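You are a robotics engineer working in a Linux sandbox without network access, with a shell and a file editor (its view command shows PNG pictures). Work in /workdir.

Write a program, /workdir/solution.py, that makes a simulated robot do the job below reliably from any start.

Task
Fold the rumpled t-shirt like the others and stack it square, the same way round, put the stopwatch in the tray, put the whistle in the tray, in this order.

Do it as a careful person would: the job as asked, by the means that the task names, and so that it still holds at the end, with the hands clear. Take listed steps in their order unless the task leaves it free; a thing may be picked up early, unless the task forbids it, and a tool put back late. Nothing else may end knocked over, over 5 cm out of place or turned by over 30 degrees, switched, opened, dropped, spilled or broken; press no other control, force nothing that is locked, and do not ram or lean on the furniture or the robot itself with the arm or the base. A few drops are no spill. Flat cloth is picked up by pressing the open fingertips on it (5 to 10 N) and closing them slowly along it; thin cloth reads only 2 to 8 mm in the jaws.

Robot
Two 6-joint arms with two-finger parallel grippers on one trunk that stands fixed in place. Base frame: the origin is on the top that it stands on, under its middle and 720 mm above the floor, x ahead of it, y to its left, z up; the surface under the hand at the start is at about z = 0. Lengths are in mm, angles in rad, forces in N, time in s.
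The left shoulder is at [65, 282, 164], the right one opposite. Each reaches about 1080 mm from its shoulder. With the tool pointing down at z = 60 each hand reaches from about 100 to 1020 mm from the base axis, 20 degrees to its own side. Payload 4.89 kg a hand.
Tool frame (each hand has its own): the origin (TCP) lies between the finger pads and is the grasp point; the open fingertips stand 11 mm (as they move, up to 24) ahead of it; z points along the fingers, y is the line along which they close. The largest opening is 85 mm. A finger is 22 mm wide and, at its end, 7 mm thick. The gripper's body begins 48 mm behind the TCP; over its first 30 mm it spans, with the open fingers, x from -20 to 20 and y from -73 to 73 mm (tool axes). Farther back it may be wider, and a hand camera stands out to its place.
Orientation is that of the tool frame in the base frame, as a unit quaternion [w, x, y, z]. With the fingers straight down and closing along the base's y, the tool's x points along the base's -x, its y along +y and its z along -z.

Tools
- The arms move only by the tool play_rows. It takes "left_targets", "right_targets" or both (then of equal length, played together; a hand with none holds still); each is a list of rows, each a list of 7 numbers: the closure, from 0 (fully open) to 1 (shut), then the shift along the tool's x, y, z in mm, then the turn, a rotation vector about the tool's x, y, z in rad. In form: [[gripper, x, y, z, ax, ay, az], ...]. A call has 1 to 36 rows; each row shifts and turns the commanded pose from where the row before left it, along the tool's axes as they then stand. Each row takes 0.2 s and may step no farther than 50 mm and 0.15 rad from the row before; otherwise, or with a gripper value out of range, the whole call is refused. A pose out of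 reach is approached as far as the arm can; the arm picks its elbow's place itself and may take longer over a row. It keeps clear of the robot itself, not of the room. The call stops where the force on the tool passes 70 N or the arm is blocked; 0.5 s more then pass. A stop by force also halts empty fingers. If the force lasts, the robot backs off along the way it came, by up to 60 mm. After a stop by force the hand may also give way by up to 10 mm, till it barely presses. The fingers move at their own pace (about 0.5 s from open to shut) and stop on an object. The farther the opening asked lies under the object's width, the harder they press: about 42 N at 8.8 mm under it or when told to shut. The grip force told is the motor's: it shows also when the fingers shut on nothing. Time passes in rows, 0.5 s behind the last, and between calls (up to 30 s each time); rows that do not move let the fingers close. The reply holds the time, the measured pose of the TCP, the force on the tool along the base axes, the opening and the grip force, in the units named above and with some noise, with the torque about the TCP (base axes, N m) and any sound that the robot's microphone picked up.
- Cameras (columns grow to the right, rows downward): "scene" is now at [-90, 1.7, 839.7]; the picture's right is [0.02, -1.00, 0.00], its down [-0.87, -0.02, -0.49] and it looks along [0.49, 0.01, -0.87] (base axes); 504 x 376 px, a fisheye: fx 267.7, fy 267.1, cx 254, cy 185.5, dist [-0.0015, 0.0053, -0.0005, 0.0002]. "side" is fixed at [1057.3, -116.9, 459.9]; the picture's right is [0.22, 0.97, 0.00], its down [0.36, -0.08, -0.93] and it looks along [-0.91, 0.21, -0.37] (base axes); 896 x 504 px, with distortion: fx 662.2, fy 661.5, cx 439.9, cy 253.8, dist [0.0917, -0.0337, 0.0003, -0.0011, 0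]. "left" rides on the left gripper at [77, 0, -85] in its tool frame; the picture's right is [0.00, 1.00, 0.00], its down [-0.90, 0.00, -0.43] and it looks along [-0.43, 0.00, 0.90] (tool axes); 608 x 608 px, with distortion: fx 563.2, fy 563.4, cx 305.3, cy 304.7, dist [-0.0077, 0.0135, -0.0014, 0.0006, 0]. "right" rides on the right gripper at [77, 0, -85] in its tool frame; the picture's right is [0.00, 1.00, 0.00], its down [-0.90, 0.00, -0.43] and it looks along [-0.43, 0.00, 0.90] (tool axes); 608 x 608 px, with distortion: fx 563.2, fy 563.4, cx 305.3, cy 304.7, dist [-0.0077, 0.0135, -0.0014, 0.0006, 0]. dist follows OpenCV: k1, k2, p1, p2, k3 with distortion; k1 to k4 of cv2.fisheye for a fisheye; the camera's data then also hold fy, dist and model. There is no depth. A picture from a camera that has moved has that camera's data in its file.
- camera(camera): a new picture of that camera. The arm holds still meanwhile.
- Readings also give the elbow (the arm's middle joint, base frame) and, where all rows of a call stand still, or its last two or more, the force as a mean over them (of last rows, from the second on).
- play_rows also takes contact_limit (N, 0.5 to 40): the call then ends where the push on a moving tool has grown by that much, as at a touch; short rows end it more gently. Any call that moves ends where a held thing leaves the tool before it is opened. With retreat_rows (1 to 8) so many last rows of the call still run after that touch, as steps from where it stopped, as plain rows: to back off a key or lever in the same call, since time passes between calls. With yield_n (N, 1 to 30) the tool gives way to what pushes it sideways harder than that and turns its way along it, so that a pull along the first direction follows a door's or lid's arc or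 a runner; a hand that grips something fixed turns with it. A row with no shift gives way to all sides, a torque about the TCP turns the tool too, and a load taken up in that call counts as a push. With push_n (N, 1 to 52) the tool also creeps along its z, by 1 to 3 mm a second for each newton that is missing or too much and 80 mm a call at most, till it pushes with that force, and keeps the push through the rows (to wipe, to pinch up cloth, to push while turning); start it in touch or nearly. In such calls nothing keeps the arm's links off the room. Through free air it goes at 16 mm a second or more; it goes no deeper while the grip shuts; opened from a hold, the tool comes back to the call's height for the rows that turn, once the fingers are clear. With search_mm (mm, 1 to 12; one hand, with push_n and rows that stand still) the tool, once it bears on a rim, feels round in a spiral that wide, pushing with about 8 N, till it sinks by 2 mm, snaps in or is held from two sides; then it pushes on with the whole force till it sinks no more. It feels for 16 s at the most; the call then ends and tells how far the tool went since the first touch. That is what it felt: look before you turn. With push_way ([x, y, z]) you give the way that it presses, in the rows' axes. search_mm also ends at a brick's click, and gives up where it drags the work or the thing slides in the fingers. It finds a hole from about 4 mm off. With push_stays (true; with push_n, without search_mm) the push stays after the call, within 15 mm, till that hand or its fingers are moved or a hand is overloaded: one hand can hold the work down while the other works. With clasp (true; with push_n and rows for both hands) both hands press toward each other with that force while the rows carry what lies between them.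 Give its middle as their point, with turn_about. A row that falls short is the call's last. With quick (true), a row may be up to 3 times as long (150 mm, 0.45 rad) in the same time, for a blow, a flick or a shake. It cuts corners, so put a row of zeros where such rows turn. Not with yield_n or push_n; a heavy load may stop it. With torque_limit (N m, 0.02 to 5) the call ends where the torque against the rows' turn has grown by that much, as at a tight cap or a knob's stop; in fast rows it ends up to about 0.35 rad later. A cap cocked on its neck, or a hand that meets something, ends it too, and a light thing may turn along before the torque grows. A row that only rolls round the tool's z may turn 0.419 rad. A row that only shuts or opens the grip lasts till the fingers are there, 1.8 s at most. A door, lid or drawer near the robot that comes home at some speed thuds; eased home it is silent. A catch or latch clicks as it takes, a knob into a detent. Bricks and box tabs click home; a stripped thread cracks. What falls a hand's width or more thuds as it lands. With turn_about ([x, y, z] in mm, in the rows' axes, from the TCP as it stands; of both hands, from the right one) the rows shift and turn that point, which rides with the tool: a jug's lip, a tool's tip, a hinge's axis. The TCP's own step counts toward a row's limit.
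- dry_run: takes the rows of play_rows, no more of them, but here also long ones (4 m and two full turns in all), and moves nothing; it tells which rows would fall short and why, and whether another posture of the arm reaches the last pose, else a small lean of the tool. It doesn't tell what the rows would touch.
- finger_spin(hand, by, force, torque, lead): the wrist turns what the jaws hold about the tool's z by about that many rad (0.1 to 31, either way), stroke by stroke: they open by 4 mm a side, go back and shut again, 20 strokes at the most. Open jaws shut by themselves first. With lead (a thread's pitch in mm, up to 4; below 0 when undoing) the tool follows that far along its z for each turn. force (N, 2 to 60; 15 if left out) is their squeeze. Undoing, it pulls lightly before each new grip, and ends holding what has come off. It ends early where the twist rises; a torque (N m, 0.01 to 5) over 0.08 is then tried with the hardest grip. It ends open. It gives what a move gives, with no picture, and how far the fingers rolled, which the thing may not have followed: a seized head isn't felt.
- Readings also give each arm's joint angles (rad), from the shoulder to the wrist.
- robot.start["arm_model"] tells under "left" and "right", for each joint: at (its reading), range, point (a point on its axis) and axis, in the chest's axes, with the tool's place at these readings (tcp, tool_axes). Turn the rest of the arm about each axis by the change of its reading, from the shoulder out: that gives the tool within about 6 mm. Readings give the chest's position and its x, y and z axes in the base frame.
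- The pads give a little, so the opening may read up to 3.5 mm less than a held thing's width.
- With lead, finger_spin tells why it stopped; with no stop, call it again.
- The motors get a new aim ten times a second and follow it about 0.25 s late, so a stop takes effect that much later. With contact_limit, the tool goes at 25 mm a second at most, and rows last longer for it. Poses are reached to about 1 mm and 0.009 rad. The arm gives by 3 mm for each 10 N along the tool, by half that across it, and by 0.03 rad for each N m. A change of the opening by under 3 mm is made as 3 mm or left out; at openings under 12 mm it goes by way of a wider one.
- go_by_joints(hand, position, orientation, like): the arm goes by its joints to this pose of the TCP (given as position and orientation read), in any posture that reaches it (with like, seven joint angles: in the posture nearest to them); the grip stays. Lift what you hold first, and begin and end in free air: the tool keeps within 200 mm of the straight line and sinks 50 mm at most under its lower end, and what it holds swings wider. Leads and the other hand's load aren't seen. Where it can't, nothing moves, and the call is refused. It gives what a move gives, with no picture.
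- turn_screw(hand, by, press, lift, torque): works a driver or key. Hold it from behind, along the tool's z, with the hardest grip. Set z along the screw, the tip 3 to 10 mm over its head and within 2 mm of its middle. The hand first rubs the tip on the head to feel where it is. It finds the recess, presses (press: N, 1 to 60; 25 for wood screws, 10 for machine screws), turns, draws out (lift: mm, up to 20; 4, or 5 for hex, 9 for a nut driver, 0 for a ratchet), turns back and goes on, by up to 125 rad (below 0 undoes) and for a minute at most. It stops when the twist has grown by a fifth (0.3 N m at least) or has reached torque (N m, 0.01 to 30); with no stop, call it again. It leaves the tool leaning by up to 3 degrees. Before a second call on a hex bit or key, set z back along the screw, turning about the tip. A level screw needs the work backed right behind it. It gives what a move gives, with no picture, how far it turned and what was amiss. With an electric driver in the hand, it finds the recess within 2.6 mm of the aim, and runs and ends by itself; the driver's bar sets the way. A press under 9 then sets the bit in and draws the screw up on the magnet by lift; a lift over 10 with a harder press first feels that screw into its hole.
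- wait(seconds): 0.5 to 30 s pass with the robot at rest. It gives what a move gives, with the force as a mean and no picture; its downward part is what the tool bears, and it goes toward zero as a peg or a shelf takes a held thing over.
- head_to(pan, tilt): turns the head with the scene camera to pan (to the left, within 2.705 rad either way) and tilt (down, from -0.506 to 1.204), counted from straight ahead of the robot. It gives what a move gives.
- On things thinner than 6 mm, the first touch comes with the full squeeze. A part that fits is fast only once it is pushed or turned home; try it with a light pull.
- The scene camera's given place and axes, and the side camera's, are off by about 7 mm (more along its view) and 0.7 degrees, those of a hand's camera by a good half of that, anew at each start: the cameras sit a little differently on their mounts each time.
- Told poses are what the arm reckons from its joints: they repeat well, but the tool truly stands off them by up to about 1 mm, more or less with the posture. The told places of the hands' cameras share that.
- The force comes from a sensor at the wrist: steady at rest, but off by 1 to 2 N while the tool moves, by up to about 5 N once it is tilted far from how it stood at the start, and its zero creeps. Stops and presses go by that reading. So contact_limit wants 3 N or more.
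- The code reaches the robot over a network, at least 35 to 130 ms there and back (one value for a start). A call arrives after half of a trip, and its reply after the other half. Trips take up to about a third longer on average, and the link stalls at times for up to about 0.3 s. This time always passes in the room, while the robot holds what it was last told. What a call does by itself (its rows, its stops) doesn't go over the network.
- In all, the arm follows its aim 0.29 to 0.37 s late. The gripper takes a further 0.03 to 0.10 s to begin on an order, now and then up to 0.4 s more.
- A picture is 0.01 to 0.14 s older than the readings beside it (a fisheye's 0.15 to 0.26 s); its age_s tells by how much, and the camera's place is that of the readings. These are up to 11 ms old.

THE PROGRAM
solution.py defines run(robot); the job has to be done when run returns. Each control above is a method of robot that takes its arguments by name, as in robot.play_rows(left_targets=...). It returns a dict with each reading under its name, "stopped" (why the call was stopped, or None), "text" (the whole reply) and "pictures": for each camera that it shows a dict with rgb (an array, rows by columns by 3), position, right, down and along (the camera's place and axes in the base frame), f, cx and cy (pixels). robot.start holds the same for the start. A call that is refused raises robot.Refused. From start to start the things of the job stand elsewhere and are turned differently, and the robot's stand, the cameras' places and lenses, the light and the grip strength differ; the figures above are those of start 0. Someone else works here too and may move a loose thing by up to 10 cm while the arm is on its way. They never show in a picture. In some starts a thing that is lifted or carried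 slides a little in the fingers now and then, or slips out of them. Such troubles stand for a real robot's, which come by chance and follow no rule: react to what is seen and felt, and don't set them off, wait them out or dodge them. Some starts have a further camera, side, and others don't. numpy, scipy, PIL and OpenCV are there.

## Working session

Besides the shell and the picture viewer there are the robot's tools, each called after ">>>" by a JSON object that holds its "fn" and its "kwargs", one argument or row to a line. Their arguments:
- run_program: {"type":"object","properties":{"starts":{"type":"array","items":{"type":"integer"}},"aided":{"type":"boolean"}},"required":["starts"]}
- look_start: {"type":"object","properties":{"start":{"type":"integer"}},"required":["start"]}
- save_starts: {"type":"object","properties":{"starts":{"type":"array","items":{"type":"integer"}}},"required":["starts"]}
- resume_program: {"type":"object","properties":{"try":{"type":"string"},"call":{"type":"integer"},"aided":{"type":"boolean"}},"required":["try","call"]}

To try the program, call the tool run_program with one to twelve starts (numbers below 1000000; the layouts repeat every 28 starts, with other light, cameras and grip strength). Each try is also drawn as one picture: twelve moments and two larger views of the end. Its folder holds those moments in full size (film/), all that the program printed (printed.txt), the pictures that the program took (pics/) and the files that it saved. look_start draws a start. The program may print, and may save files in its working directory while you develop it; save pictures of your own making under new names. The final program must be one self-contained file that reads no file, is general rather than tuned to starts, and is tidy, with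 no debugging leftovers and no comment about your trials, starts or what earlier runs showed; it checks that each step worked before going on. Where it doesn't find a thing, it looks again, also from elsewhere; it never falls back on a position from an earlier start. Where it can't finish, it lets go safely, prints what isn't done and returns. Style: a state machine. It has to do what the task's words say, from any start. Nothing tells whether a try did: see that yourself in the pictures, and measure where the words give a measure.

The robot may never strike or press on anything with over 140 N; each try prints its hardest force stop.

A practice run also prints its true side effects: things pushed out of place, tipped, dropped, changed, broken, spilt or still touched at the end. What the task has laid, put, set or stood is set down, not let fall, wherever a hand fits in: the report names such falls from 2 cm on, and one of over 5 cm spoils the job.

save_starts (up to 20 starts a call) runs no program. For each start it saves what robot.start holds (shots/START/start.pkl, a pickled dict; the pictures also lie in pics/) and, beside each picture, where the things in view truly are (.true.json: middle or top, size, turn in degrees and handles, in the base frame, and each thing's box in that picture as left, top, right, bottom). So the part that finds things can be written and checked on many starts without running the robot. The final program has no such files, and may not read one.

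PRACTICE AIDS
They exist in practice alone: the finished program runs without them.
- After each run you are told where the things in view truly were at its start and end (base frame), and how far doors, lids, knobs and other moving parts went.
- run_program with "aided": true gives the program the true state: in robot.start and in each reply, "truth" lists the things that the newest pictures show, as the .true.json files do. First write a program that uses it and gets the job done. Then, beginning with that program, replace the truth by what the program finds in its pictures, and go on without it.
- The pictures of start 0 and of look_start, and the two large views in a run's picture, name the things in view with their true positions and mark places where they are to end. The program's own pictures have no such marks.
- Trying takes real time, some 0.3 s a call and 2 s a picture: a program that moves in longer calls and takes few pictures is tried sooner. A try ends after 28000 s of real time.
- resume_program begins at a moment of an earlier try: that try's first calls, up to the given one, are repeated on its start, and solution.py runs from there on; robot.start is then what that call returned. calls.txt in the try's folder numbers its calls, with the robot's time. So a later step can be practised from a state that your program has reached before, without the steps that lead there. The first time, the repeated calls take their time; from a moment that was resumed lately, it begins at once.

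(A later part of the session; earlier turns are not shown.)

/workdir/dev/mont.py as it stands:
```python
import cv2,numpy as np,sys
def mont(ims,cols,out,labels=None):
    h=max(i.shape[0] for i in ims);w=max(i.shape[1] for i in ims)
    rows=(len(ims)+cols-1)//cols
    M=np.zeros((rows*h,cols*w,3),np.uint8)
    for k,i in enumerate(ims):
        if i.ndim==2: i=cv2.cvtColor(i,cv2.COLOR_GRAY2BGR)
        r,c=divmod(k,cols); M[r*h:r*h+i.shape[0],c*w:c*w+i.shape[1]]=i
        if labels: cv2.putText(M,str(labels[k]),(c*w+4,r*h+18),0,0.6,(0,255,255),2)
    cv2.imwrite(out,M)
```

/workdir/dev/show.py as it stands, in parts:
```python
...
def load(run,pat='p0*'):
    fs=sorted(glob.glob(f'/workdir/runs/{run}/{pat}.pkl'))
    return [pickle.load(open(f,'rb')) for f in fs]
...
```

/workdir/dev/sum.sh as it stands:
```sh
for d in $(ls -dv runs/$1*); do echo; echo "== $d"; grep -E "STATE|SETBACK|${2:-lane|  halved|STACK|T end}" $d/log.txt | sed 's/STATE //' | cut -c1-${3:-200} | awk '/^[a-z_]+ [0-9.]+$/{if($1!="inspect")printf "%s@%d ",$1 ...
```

>>> {"fn": "run_program", "kwargs": {
  "starts": [29,30,31,32,33,35,36,44,46,55],
  "aided": true
}}

```text
start 29: the program ran to its end; ended at 67 s after 44 calls; force stops 0; side effects: none; picture: runs/026_start29/film.png
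truly, at the start (base frame, mm): rumpled team t-shirt middle [348.0, -226.0, 26.0], its own corners (two of the hem, then the upper outer ends) [[407.0, -215.0, 6.0], [371.0, -255.0, 2.0], [345.0, -191.0, 1.0], [319.0, -369.0, 7.0]], the middle of its top edge [301.0, -255.0, 2.0], 20% lying open; stopwatch middle [106.0, -36.0, 10.0], turned -33.0 degrees; match tray top [220.0, 288.0, 4.0], turned 127.0 degrees; whistle middle [433.0, 413.0, 9.0], turned 94.0 degrees; folded team t-shirt middle [493.0, 157.0, 31.0], turned 91.0 degrees; folded team t-shirt middle [484.0, 152.0, 10.0], turned 89.0 degrees; tray middle [220.0, 288.0, 15.0], turned 127.0 degrees
truly, at the end (base frame, mm): rumpled team t-shirt middle [348.0, -226.0, 26.0], its own corners (two of the hem, then the upper outer ends) [[407.0, -215.0, 6.0], [371.0, -255.0, 2.0], [345.0, -191.0, 1.0], [319.0, -369.0, 7.0]], the middle of its top edge [301.0, -255.0, 2.0], 20% lying open; stopwatch middle [204.0, 307.0, 14.0], turned -142.0 degrees; match tray top [220.0, 288.0, 4.0], turned 127.0 degrees; whistle middle [240.0, 251.0, 13.0], turned -170.0 degrees; folded team t-shirt middle [493.0, 157.0, 31.0], turned 91.0 degrees; folded team t-shirt middle [484.0, 152.0, 10.0], turned 89.0 degrees; tray middle [220.0, 288.0, 15.0], turned 127.0 degrees

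start 30: the program ran to its end; ended at 66 s after 48 calls; force stops 0; side effects: rover leaflet was pushed out of place; picture: runs/026_start30/film.png
truly, at the start (base frame, mm): rumpled team t-shirt middle [207.0, 187.0, 26.0], its own corners (two of the hem, then the upper outer ends) [[160.0, 150.0, 6.0], [173.0, 202.0, 2.0], [225.0, 157.0, 1.0], [166.0, 327.0, 7.0]], the middle of its top edge [235.0, 234.0, 2.0], 20% lying open; stopwatch middle [253.0, -133.0, 10.0], turned -4.0 degrees; match tray top [304.0, -290.0, 4.0], turned -92.0 degrees; whistle middle [301.0, -439.0, 9.0], turned -87.0 degrees
truly, at the end (base frame, mm): rumpled team t-shirt middle [207.0, 187.0, 26.0], its own corners (two of the hem, then the upper outer ends) [[160.0, 150.0, 6.0], [173.0, 202.0, 2.0], [225.0, 157.0, 1.0], [166.0, 327.0, 7.0]], the middle of its top edge [235.0, 234.0, 2.0], 20% lying open; stopwatch middle [304.0, -260.0, 14.0], turned -2.0 degrees; match tray top [304.0, -290.0, 4.0], turned -92.0 degrees; whistle middle [302.0, -338.0, 13.0], turned -26.0 degrees; tray middle [304.0, -290.0, 15.0], turned -92.0 degrees; leaflet middle [776.0, -235.0, 133.0], turned 96.0 degrees

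start 31: the program ran to its end; ended at 60 s after 44 calls; force stops 0; side effects: none; picture: runs/026_start31/film.png
truly, at the start (base frame, mm): rumpled team t-shirt middle [352.0, -155.0, 26.0], its own corners (two of the hem, then the upper outer ends) [[405.0, -128.0, 6.0], [382.0, -177.0, 2.0], [339.0, -123.0, 1.0], [365.0, -301.0, 7.0]], the middle of its top edge [315.0, -197.0, 2.0], 21% lying open; stopwatch middle [95.0, 99.0, 10.0], turned 172.0 degrees; match tray top [246.0, 340.0, 4.0], turned 88.0 degrees; whistle middle [397.0, 486.0, 9.0], turned -125.0 degrees; folded team t-shirt middle [526.0, 261.0, 31.0], turned 93.0 degrees; tray middle [246.0, 340.0, 15.0], turned 88.0 degrees; folded team t-shirt middle [517.0, 256.0, 10.0], turned 90.0 degrees
truly, at the end (base frame, mm): rumpled team t-shirt middle [352.0, -155.0, 26.0], its own corners (two of the hem, then the upper outer ends) [[405.0, -128.0, 6.0], [382.0, -177.0, 2.0], [339.0, -123.0, 1.0], [365.0, -301.0, 7.0]], the middle of its top edge [315.0, -197.0, 2.0], 21% lying open; stopwatch middle [245.0, 320.0, 14.0], turned -2.0 degrees; match tray top [246.0, 340.0, 4.0], turned 88.0 degrees; whistle middle [249.0, 386.0, 13.0], turned 177.0 degrees; folded team t-shirt middle [526.0, 261.0, 31.0], turned 93.0 degrees; folded team t-shirt middle [517.0, 256.0, 10.0], turned 90.0 degrees; tray middle [246.0, 340.0, 15.0], turned 88.0 degrees

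start 32: the program ran to its end; ended at 60 s after 42 calls; force stops 0; side effects: none; picture: runs/026_start32/film.png
truly, at the start (base frame, mm): rumpled team t-shirt middle [399.0, -212.0, 26.0], its own corners (two of the hem, then the upper outer ends) [[441.0, -169.0, 6.0], [435.0, -222.0, 2.0], [377.0, -185.0, 1.0], [458.0, -345.0, 7.0]], the middle of its top edge [378.0, -263.0, 2.0], 20% lying open; stopwatch middle [76.0, -72.0, 10.0], turned -165.0 degrees; match tray top [197.0, 176.0, 4.0], turned -1.0 degrees; whistle middle [231.0, 317.0, 9.0], turned 79.0 degrees; folded team t-shirt middle [475.0, 177.0, 31.0], turned 106.0 degrees; folded team t-shirt middle [465.0, 164.0, 10.0], turned 104.0 degrees; tray middle [197.0, 176.0, 15.0], turned -1.0 degrees
truly, at the end (base frame, mm): rumpled team t-shirt middle [399.0, -212.0, 26.0], its own corners (two of the hem, then the upper outer ends) [[441.0, -169.0, 6.0], [435.0, -222.0, 2.0], [377.0, -185.0, 1.0], [458.0, -345.0, 7.0]], the middle of its top edge [378.0, -263.0, 2.0], 20% lying open; stopwatch middle [174.0, 181.0, 14.0], turned -91.0 degrees; match tray top [197.0, 176.0, 4.0], turned -1.0 degrees; whistle middle [244.0, 163.0, 13.0], turned 63.0 degrees; folded team t-shirt middle [475.0, 177.0, 31.0], turned 106.0 degrees; folded team t-shirt middle [465.0, 164.0, 10.0], turned 104.0 degrees; tray middle [197.0, 176.0, 15.0], turned -1.0 degrees

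start 33: the program ran to its end; ended at 79 s after 48 calls; force stops 0; side effects: none; picture: runs/026_start33/film.png
truly, at the start (base frame, mm): rumpled team t-shirt middle [355.0, -300.0, 26.0], its own corners (two of the hem, then the upper outer ends) [[404.0, -267.0, 6.0], [388.0, -318.0, 2.0], [339.0, -269.0, 1.0], [385.0, -443.0, 7.0]], the middle of its top edge [323.0, -346.0, 2.0], 20% lying open; stopwatch middle [248.0, 47.0, 10.0], turned 105.0 degrees; match tray top [208.0, 265.0, 4.0], turned 180.0 degrees; whistle middle [189.0, 383.0, 9.0], turned 165.0 degrees; folded team t-shirt middle [527.0, 107.0, 31.0], turned 88.0 degrees; folded team t-shirt middle [518.0, 106.0, 10.0], turned 85.0 degrees
truly, at the end (base frame, mm): rumpled team t-shirt middle [355.0, -300.0, 26.0], its own corners (two of the hem, then the upper outer ends) [[404.0, -267.0, 6.0], [388.0, -318.0, 2.0], [339.0, -269.0, 1.0], [385.0, -443.0, 7.0]], the middle of its top edge [323.0, -346.0, 2.0], 20% lying open; stopwatch middle [237.0, 263.0, 14.0], turned 90.0 degrees; match tray top [208.0, 265.0, 4.0], turned 180.0 degrees; whistle middle [164.0, 255.0, 13.0], turned 173.0 degrees; folded team t-shirt middle [527.0, 107.0, 31.0], turned 88.0 degrees; folded team t-shirt middle [518.0, 106.0, 10.0], turned 85.0 degrees; tray middle [208.0, 265.0, 15.0], turned 180.0 degrees

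start 35: the program ran to its end; ended at 68 s after 50 calls; force stops 0; side effects: none; picture: runs/026_start35/film.png
truly, at the start (base frame, mm): rumpled team t-shirt middle [389.0, 18.0, 26.0], its own corners (two of the hem, then the upper outer ends) [[432.0, 59.0, 6.0], [424.0, 6.0, 2.0], [368.0, 46.0, 1.0], [442.0, -118.0, 7.0]], the middle of its top edge [365.0, -32.0, 2.0], 21% lying open; stopwatch middle [235.0, 397.0, 10.0], turned -121.0 degrees; match tray top [226.0, 622.0, 4.0], turned 19.0 degrees; whistle middle [480.0, 640.0, 9.0], turned 28.0 degrees; tray middle [226.0, 622.0, 15.0], turned 19.0 degrees
truly, at the end (base frame, mm): rumpled team t-shirt middle [389.0, 18.0, 26.0], its own corners (two of the hem, then the upper outer ends) [[432.0, 59.0, 6.0], [424.0, 6.0, 2.0], [368.0, 46.0, 1.0], [442.0, -118.0, 7.0]], the middle of its top edge [365.0, -32.0, 2.0], 21% lying open; stopwatch middle [255.0, 632.0, 14.0], turned -70.0 degrees; match tray top [226.0, 622.0, 4.0], turned 19.0 degrees; whistle middle [183.0, 615.0, 13.0], turned -76.0 degrees; folded team t-shirt middle [495.0, 384.0, 31.0], turned 67.0 degrees; folded team t-shirt middle [485.0, 380.0, 10.0], turned 64.0 degrees

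start 36: the program ran to its end; ended at 80 s after 55 calls; force stops 0; side effects: none; picture: runs/026_start36/film.png
truly, at the start (base frame, mm): rumpled team t-shirt middle [429.0, -142.0, 26.0], its own corners (two of the hem, then the upper outer ends) [[482.0, -115.0, 6.0], [459.0, -164.0, 2.0], [416.0, -110.0, 1.0], [441.0, -288.0, 7.0]], the middle of its top edge [392.0, -184.0, 2.0], 20% lying open; stopwatch middle [207.0, 412.0, 10.0], turned -94.0 degrees; match tray top [220.0, 114.0, 4.0], turned 24.0 degrees; whistle middle [359.0, 460.0, 9.0], turned -14.0 degrees; folded team t-shirt middle [524.0, 279.0, 31.0], turned 96.0 degrees; folded team t-shirt middle [511.0, 270.0, 10.0], turned 94.0 degrees
truly, at the end (base frame, mm): rumpled team t-shirt middle [429.0, -142.0, 26.0], its own corners (two of the hem, then the upper outer ends) [[482.0, -115.0, 6.0], [459.0, -164.0, 2.0], [416.0, -110.0, 1.0], [441.0, -288.0, 7.0]], the middle of its top edge [392.0, -184.0, 2.0], 20% lying open; stopwatch middle [193.0, 98.0, 14.0], turned -66.0 degrees; match tray top [220.0, 114.0, 4.0], turned 24.0 degrees; whistle middle [253.0, 121.0, 13.0], turned -47.0 degrees; folded team t-shirt middle [524.0, 279.0, 31.0], turned 96.0 degrees; folded team t-shirt middle [511.0, 270.0, 10.0], turned 94.0 degrees; tray middle [220.0, 114.0, 15.0], turned 24.0 degrees
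Setback in set_down: stopped in row 5 (right hand): the held thing left the tool; the commanded pose is now the measured one

start 44: the program ran to its end; ended at 64 s after 42 calls; force stops 0; side effects: none; picture: runs/026_start44/film.png
truly, at the start (base frame, mm): rumpled team t-shirt middle [279.0, 210.0, 26.0], its own corners (two of the hem, then the upper outer ends) [[222.0, 196.0, 6.0], [255.0, 238.0, 2.0], [284.0, 176.0, 1.0], [300.0, 355.0, 7.0]], the middle of its top edge [325.0, 242.0, 2.0], 20% lying open; stopwatch middle [384.0, -50.0, 10.0], turned 116.0 degrees; match tray top [369.0, -330.0, 4.0], turned 172.0 degrees; whistle middle [419.0, -178.0, 9.0], turned -115.0 degrees; leaflet middle [777.0, 100.0, 133.0], turned 90.0 degrees; tray middle [369.0, -330.0, 15.0], turned 172.0 degrees
truly, at the end (base frame, mm): rumpled team t-shirt middle [279.0, 210.0, 26.0], its own corners (two of the hem, then the upper outer ends) [[222.0, 196.0, 6.0], [255.0, 238.0, 2.0], [284.0, 176.0, 1.0], [300.0, 355.0, 7.0]], the middle of its top edge [325.0, 242.0, 2.0], 20% lying open; stopwatch middle [335.0, -324.0, 14.0], turned 82.0 degrees; match tray top [369.0, -330.0, 4.0], turned 172.0 degrees; whistle middle [405.0, -346.0, 13.0], turned -124.0 degrees; tray middle [369.0, -330.0, 15.0], turned 172.0 degrees; leaflet middle [777.0, 100.0, 133.0], turned 90.0 degrees; folded team t-shirt middle [80.0, -204.0, 31.0], turned -86.0 degrees; folded team t-shirt middle [91.0, -197.0, 10.0], turned -89.0 degrees

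start 46: the program ran to its end; ended at 71 s after 48 calls; force stops 0; side effects: none; picture: runs/026_start46/film.png
truly, at the start (base frame, mm): rumpled team t-shirt middle [391.0, -221.0, 26.0], its own corners (two of the hem, then the upper outer ends) [[439.0, -187.0, 6.0], [424.0, -238.0, 2.0], [374.0, -191.0, 1.0], [424.0, -363.0, 7.0]], the middle of its top edge [360.0, -268.0, 2.0], 20% lying open; stopwatch middle [106.0, -5.0, 10.0], turned -117.0 degrees; match tray top [193.0, 209.0, 4.0], turned -67.0 degrees; whistle middle [319.0, 437.0, 9.0], turned -57.0 degrees
truly, at the end (base frame, mm): rumpled team t-shirt middle [391.0, -221.0, 26.0], its own corners (two of the hem, then the upper outer ends) [[439.0, -187.0, 6.0], [424.0, -238.0, 2.0], [374.0, -191.0, 1.0], [424.0, -363.0, 7.0]], the middle of its top edge [360.0, -268.0, 2.0], 20% lying open; stopwatch middle [178.0, 237.0, 14.0], turned -157.0 degrees; match tray top [193.0, 209.0, 4.0], turned -67.0 degrees; whistle middle [208.0, 177.0, 13.0], turned -22.0 degrees; folded team t-shirt middle [512.0, 204.0, 31.0], turned 102.0 degrees; folded team t-shirt middle [501.0, 192.0, 10.0], turned 99.0 degrees; tray middle [193.0, 209.0, 15.0], turned -67.0 degrees

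start 55: the program ran to its end; ended at 73 s after 44 calls; force stops 0; side effects: none; picture: runs/026_start55/film.png
truly, at the start (base frame, mm): rumpled team t-shirt middle [392.0, -307.0, 26.0], its own corners (two of the hem, then the upper outer ends) [[437.0, -268.0, 6.0], [427.0, -321.0, 2.0], [372.0, -278.0, 1.0], [438.0, -445.0, 7.0]], the middle of its top edge [366.0, -356.0, 2.0], 21% lying open; stopwatch middle [230.0, 423.0, 10.0], turned -67.0 degrees; match tray top [224.0, 269.0, 4.0], turned 94.0 degrees; whistle middle [404.0, 403.0, 9.0], turned -63.0 degrees; folded team t-shirt middle [501.0, 165.0, 31.0], turned 104.0 degrees; folded team t-shirt middle [490.0, 152.0, 10.0], turned 101.0 degrees
truly, at the end (base frame, mm): rumpled team t-shirt middle [392.0, -307.0, 26.0], its own corners (two of the hem, then the upper outer ends) [[437.0, -268.0, 6.0], [427.0, -321.0, 2.0], [372.0, -278.0, 1.0], [438.0, -445.0, 7.0]], the middle of its top edge [366.0, -356.0, 2.0], 21% lying open; stopwatch middle [222.0, 229.0, 14.0], turned -176.0 degrees; match tray top [224.0, 269.0, 4.0], turned 94.0 degrees; whistle middle [219.0, 301.0, 13.0], turned -91.0 degrees; folded team t-shirt middle [501.0, 165.0, 31.0], turned 104.0 degrees; folded team t-shirt middle [490.0, 152.0, 10.0], turned 101.0 degrees; tray middle [224.0, 269.0, 15.0], turned 94.0 degrees
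```

```bash
cd /workdir; sh dev/sum.sh 026 'STATE|SETBACK|  move|inside' 150
```

```text
== runs/026_start29
survey@0 look_over@3   inside
pick_up@11   move 11.02 ('right', 1, 48) Grip(angle=90, width=46, least=38, dislike=0) [213.44, 294.61, 28.25]
set_down@21 look_over@30   inside [36.9, 3.03]
pick_up@38   move 4.18 ('right', 0, -12) Grip(angle=100, width=22, least=3, dislike=0) [260.64, 260.95, 32.47]
set_down@53 look_over@62   inside [27.69, 1.3] [-46.6, -4.3]

== runs/026_start30
survey@0 look_over@4   inside
pick_up@14   move 4.22 ('right', 1, 12) Grip(angle=90, width=46, least=38, dislike=0) [304.49, -257.41, 30.16]
set_down@24 look_over@31   inside [28.3, 0.71]
pick_up@40   move 3.96 ('left', 1, -12) Grip(angle=100, width=22, least=3, dislike=0) [296.41, -333.9, 32.47]
set_down@53 look_over@60   inside [28.28, 0.86] [-43.93, 9.68]

== runs/026_start31
survey@0 look_over@3   inside
pick_up@9   move 5.55 ('right', 1, 12) Grip(angle=90, width=46, least=38, dislike=0) [243.96, 308.85, 30.16]
set_down@20 look_over@31   inside [-21.69, -0.19]
pick_up@39   move 5.34 ('left', 0, -24) Grip(angle=80, width=22, least=3, dislike=0) [269.94, 384.69, 32.71]
set_down@48 look_over@56   inside [-21.72, 0.6] [46.29, -13.48]

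== runs/026_start32
survey@0 look_over@3   inside
pick_up@10   move 4.83 ('right', 1, -12) Grip(angle=90, width=46, least=38, dislike=0) [171.44, 180.19, 30.16]
set_down@21 look_over@30   inside [25.59, -4.75]
pick_up@35   move 3.83 ('right', 1, -12) Grip(angle=100, width=22, least=3, dislike=0) [238.11, 159.31, 32.47]
set_down@47 look_over@55   inside [25.29, -4.56] [-41.48, 22.0]

== runs/026_start33
survey@0 look_over@3   inside
pick_up@14   move 2.08 ('right', 1, 0) Grip(angle=90, width=46, least=38, dislike=0) [234.0, 262.5, 28.76]
set_down@26 look_over@33   inside [-31.5, 2.0]
pick_up@50   move 6.77 ('right', 1, -12) Grip(angle=80, width=22, least=3, dislike=0) [178.52, 253.0, 32.47]
set_down@65 look_over@72   inside [32.5, -2.0] [-33.14, -11.91]

== runs/026_start35
survey@0 look_over@6   inside
pick_up@18   move 5.25 ('left', 0, -24) Grip(angle=90, width=46, least=38, dislike=0) [261.47, 634.38, 30.54]
set_down@27 look_over@35   inside [28.12, 0.21]
pick_up@44   move 4.35 ('left', 1, -12) Grip(angle=80, width=22, least=3, dislike=0) [180.58, 624.26, 32.47]
set_down@53 look_over@62   inside [27.93, 0.19] [-42.84, 19.11]

== runs/026_start36
survey@0 look_over@5   inside
pick_up@13   move 5.23 ('right', 1, -12) Grip(angle=90, width=46, least=38, dislike=0) [198.44, 101.9, 30.16]
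set_down@26 SETBACK stopped in row 5 (right hand): the held thing left the tool; the commanded pose is now the measured one
look_over@30   inside
pick_up@35   move 7.23 ('left', 0, -36) Grip(angle=90, width=46, least=38, dislike=0) [206.01, 105.42, 29.9]
set_down@46 look_over@54   inside [-33.13, -2.82]
pick_up@58   move 3.46 ('left', 1, 12) Grip(angle=100, width=22, least=3, dislike=0) [253.78, 126.18, 32.47]
set_down@68 look_over@76   inside [-33.28, -2.9] [29.62, 3.62]

== runs/026_start44
survey@0 look_over@6   inside
pick_up@12   move 2.31 ('left', 1, 0) Grip(angle=90, width=46, least=38, dislike=0) [340.11, -325.17, 28.76]
set_down@23 look_over@31   inside [34.5, -0.69]
pick_up@37   move 3.31 ('right', 0, 0) Grip(angle=100, width=22, least=3, dislike=0) [411.42, -335.12, 31.13]
set_down@51 look_over@59   inside [34.41, -0.77] [-45.48, 0.87]

== runs/026_start46
survey@0 look_over@6   inside
pick_up@21   move 5.41 ('right', 0, -36) Grip(angle=90, width=46, least=38, dislike=0) [182.71, 223.78, 29.9]
set_down@29 look_over@37   inside [33.55, 3.56]
pick_up@43   move 3.35 ('right', 1, 12) Grip(angle=80, width=22, least=3, dislike=0) [205.61, 178.46, 32.47]
set_down@56 look_over@64   inside [33.39, 3.5] [-26.23, 5.92]

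== runs/026_start55
survey@0 look_over@7   inside
pick_up@13   move 8.91 ('left', 0, 24) Grip(angle=90, width=46, least=38, dislike=0) [222.38, 223.57, 30.54]
set_down@27 look_over@36   inside [-41.72, 3.91]
pick_up@46   move 2.96 ('right', 1, 12) Grip(angle=80, width=22, least=3, dislike=0) [218.83, 306.84, 32.47]
set_down@58 look_over@66   inside [-41.76, 4.25] [45.77, 2.12]
```

```bash
cd /workdir; cut -c1-170 runs/026_start30/log.txt | grep -v 'picture' | head -70; grep -h -o '{"name": "leaflet[^}]*}' shots/{2,16}/pics/*.true.json | head -3; python3 - <<'E'
import json,glob
for s in (2,16):
  for f in glob.glob(f'/workdir/shots/{s}/pics/*.true.json'):
    for t in json.load(open(f))['things']:
        if t['name'][:4] not in('rump','stop','whis','matc','tray'): print(s,t)
E
python3 dev/v.py 026 'p001*.pkl' 560 30,44
```

```text
STATE survey 0.0
  rows 8 t 4.1 | l [91.0, -208.0, 335.0] [0.2, 0.1, 0.1] 85.1 | r [269.0, -909.0, 277.0] [-0.5, -0.1, 0.2] 85.1
  found pile [62.14, -196.86] 182.05 240.06 213.65
  lane 199.0 edge 609.0 {}
STATE inspect 4.1
STATE look_over 4.1
  rows 18 t 9.3 | l [538.0, 380.0, 257.0] [0.3, -0.2, -0.1] 85.1 | r [537.0, -380.0, 257.0] [-0.5, -0.3, -0.4] 85.1
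  rows 7 t 11.7 | l [538.0, 380.0, 257.0] [0.4, -0.2, -0.3] 85.1 | r [285.0, -260.0, 211.0] [1.6, 0.1, -0.1] 85.1
  found tray [303.22, -291.91] 87.89 160.89 116.05
  inside
  rows 4 t 14.0 | l [538.0, 380.0, 257.0] [0.3, -0.3, -0.3] 85.1 | r [221.0, -115.0, 130.0] [1.2, 0.3, -0.7] 85.1
  found stopwatch [253.2, -136.22] 87.14 63.87 48.19
STATE pick_up 14.0
  move 4.22 ('right', 1, 12) Grip(angle=90, width=46, least=38, dislike=0) [304.49, -257.41, 30.16]
  rows 8 t 17.2 | l [538.0, 380.0, 257.0] [0.3, -0.1, -0.3] 85.1 | r [254.0, -104.0, 153.0] [-0.4, 1.0, 0.3] 85.1
  seen [250.23, -135.72] 86.42 62.88 49.03 [[253.0, -133.0, 10.0, -4.0]]
  rows 2 t 18.5 | l [538.0, 380.0, 257.0] [0.3, -0.1, -0.2] 85.1 | r [250.0, -121.0, 75.0] [-0.2, 0.0, 1.1] 85.1
  seen [251.28, -135.31] 86.05 62.89 48.37 [[253.0, -133.0, 10.0, -4.0]]
  rows 2 t 19.7 | r [251.0, -125.0, 55.0] [0.9, 0.1, 1.6] 70.1
  rows 1 t 21.6 | r [251.0, -131.0, 26.0] [-1.1, 0.1, 1.2] 70.1
  rows 2 t 24.0 | r [251.0, -131.0, 26.0] [0.0, 0.5, 0.4] 46.1
STATE set_down 24.0
  rows 8 t 26.2 | r [304.0, -257.0, 70.0] [0.1, 0.5, 0.8] 46.1
  tray mismatch 0.0
  rows 1 t 29.0 | r [304.0, -257.0, 30.0] [0.6, 0.1, 0.9] 46.1
  TROUBLE stopped in row 1 (right hand): the force on the tool changed by as much as was asked; the commanded pose now lies on the row's line, as far along as the tool go
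  touched True 0.34
  rows 6 t 31.0 | r [304.0, -258.0, 140.0] [0.5, 0.0, 0.2] 59.2
STATE look_over 31.0
  rows 5 t 32.8 | l [538.0, 380.0, 257.0] [0.3, -0.4, -0.2] 85.1 | r [286.0, -265.0, 210.0] [1.6, -0.2, 0.5] 85.1
  found tray [302.88, -292.1] 88.01 161.07 116.04
  inside [28.3, 0.71]
  rows 7 t 35.7 | l [538.0, 380.0, 257.0] [0.4, 0.1, -0.1] 85.1 | r [538.0, -382.0, 257.0] [0.0, 0.4, 0.1] 85.1
  rows 6 t 37.8 | l [538.0, 380.0, 257.0] [0.2, 0.0, 0.0] 85.1 | r [380.0, -450.0, 476.0] [0.7, 0.1, 1.2] 85.1
  rows 8 t 40.4 | l [538.0, 380.0, 257.0] [0.2, -0.3, -0.1] 85.1 | r [314.0, -401.0, 128.0] [-0.3, -0.3, 2.3] 85.1
  found whistle [298.69, -428.96] -71.43 46.74 23.92
STATE pick_up 40.4
  move 3.96 ('left', 1, -12) Grip(angle=100, width=22, least=3, dislike=0) [296.41, -333.9, 32.47]
  routes [-8.0, -8.0, 20.0] 26
  rows 26 t 47.5 | l [281.0, -400.0, 155.0] [-0.4, -0.2, 0.0] 85.1 | r [318.0, -203.0, 481.0] [-1.3, 0.5, -0.6] 85.1
  seen [303.02, -433.82] -73.08 49.28 23.97 [[301.0, -439.0, 9.0, -87.0]]
  rows 2 t 48.8 | l [294.0, -419.0, 78.0] [-0.7, 0.0, 0.2] 85.1 | r [318.0, -203.0, 481.0] [-0.9, 0.4, -0.7] 85.1
  seen [304.19, -435.96] -72.51 58.33 24.32 [[301.0, -439.0, 9.0, -87.0]]
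  rows 2 t 50.0 | l [297.0, -426.0, 58.0] [0.0, 0.2, -0.2] 46.4
  rows 1 t 51.8 | l [300.0, -432.0, 28.0] [-0.1, 0.4, 0.0] 46.4
  rows 2 t 53.3 | l [300.0, -432.0, 28.0] [0.1, 0.3, 0.3] 21.6
STATE set_down 53.3
  rows 10 t 55.9 | l [295.0, -334.0, 73.0] [0.7, -1.0, 0.1] 21.6
  tray mismatch 0.05
  rows 1 t 58.7 | l [295.0, -333.0, 33.0] [0.4, -0.6, 1.0] 21.6
  TROUBLE stopped in row 1 (left hand): the force on the tool changed by as much as was asked; the commanded pose now lies on the row's line, as far along as the tool got
  touched True 0.13
  rows 6 t 60.7 | l [295.0, -334.0, 142.0] [0.9, -0.6, -0.2] 34.7
STATE look_over 60.7
  routes [-43.0, 14.0] 13
  rows 13 t 64.1 | l [382.0, 65.0, 258.0] [0.4, -0.5, 0.0] 34.7 | r [318.0, -266.0, 210.0] [0.5, 0.1, 1.5] 85.1
  found tray [301.76, -290.39] 87.88 160.89 116.25
  inside [28.28, 0.86] [-43.93, 9.68]
  rows 4 t 66.0 | l [461.0, 156.0, 258.0] [0.0, -0.6, -0.1] 34.7 | r [459.0, -158.0, 257.0] [0.4, -0.3, -0.2] 85.1
{"name": "leaflet", "centre": [727.0, 50.0, 133.0], "size": [420.0, 193.0, 265.0], "yaw": 90.0, "tilt": 0, "foot_top_z": [0.0, 265.0], "box": [73, 234, 613, 519]}
{"name": "leaflet", "centre": [727.0, 50.0, 133.0], "size": [420.0, 193.0, 265.0], "yaw": 90.0, "tilt": 0, "foot_top_z": [0.0, 265.0]}
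{"name": "leaflet", "centre": [727.0, 50.0, 133.0], "size": [420.0, 193.0, 265.0], "yaw": 90.0, "tilt": 0, "foot_top_z": [0.0, 265.0], "box": [182, 97, 304, 155]}
2 {'name': 'leaflet', 'centre': [727.0, 50.0, 133.0], 'size': [420.0, 193.0, 265.0], 'yaw': 90.0, 'tilt': 0, 'foot_top_z': [0.0, 265.0], 'box': [-24, 379, 0, 499]}
2 {'name': 'leaflet', 'centre': [727.0, 50.0, 133.0], 'size': [420.0, 193.0, 265.0], 'yaw': 90.0, 'tilt': 0, 'foot_top_z': [0.0, 265.0], 'box': [182, 97, 304, 155]}
2 {'name': 'leaflet', 'centre': [727.0, 50.0, 133.0], 'size': [420.0, 193.0, 265.0], 'yaw': 90.0, 'tilt': 0, 'foot_top_z': [0.0, 265.0]}
2 {'name': 'leaflet', 'centre': [727.0, 50.0, 133.0], 'size': [420.0, 193.0, 265.0], 'yaw': 90.0, 'tilt': 0, 'foot_top_z': [0.0, 265.0], 'box': [73, 234, 613, 519]}
16 {'name': 'leaflet', 'centre': [777.0, 100.0, 133.0], 'size': [420.0, 193.0, 265.0], 'yaw': 90.0, 'tilt': 0, 'foot_top_z': [0.0, 265.0], 'box': [579, 168, 904, 516]}
16 {'name': 'leaflet', 'centre': [777.0, 100.0, 133.0], 'size': [420.0, 193.0, 265.0], 'yaw': 90.0, 'tilt': 0, 'foot_top_z': [0.0, 265.0], 'box': [124, 23, 247, 99]}
16 {'name': 'leaflet', 'centre': [777.0, 100.0, 133.0], 'size': [420.0, 193.0, 265.0], 'yaw': 90.0, 'tilt': 0, 'foot_top_z': [0.0, 265.0], 'box': [449, 353, 613, 612]}
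16 {'name': 'leaflet', 'centre': [777.0, 100.0, 133.0], 'size': [420.0, 193.0, 265.0], 'yaw': 90.0, 'tilt': 0, 'foot_top_z': [0.0, 265.0], 'box': [2, 302, 549, 603]}
2
```

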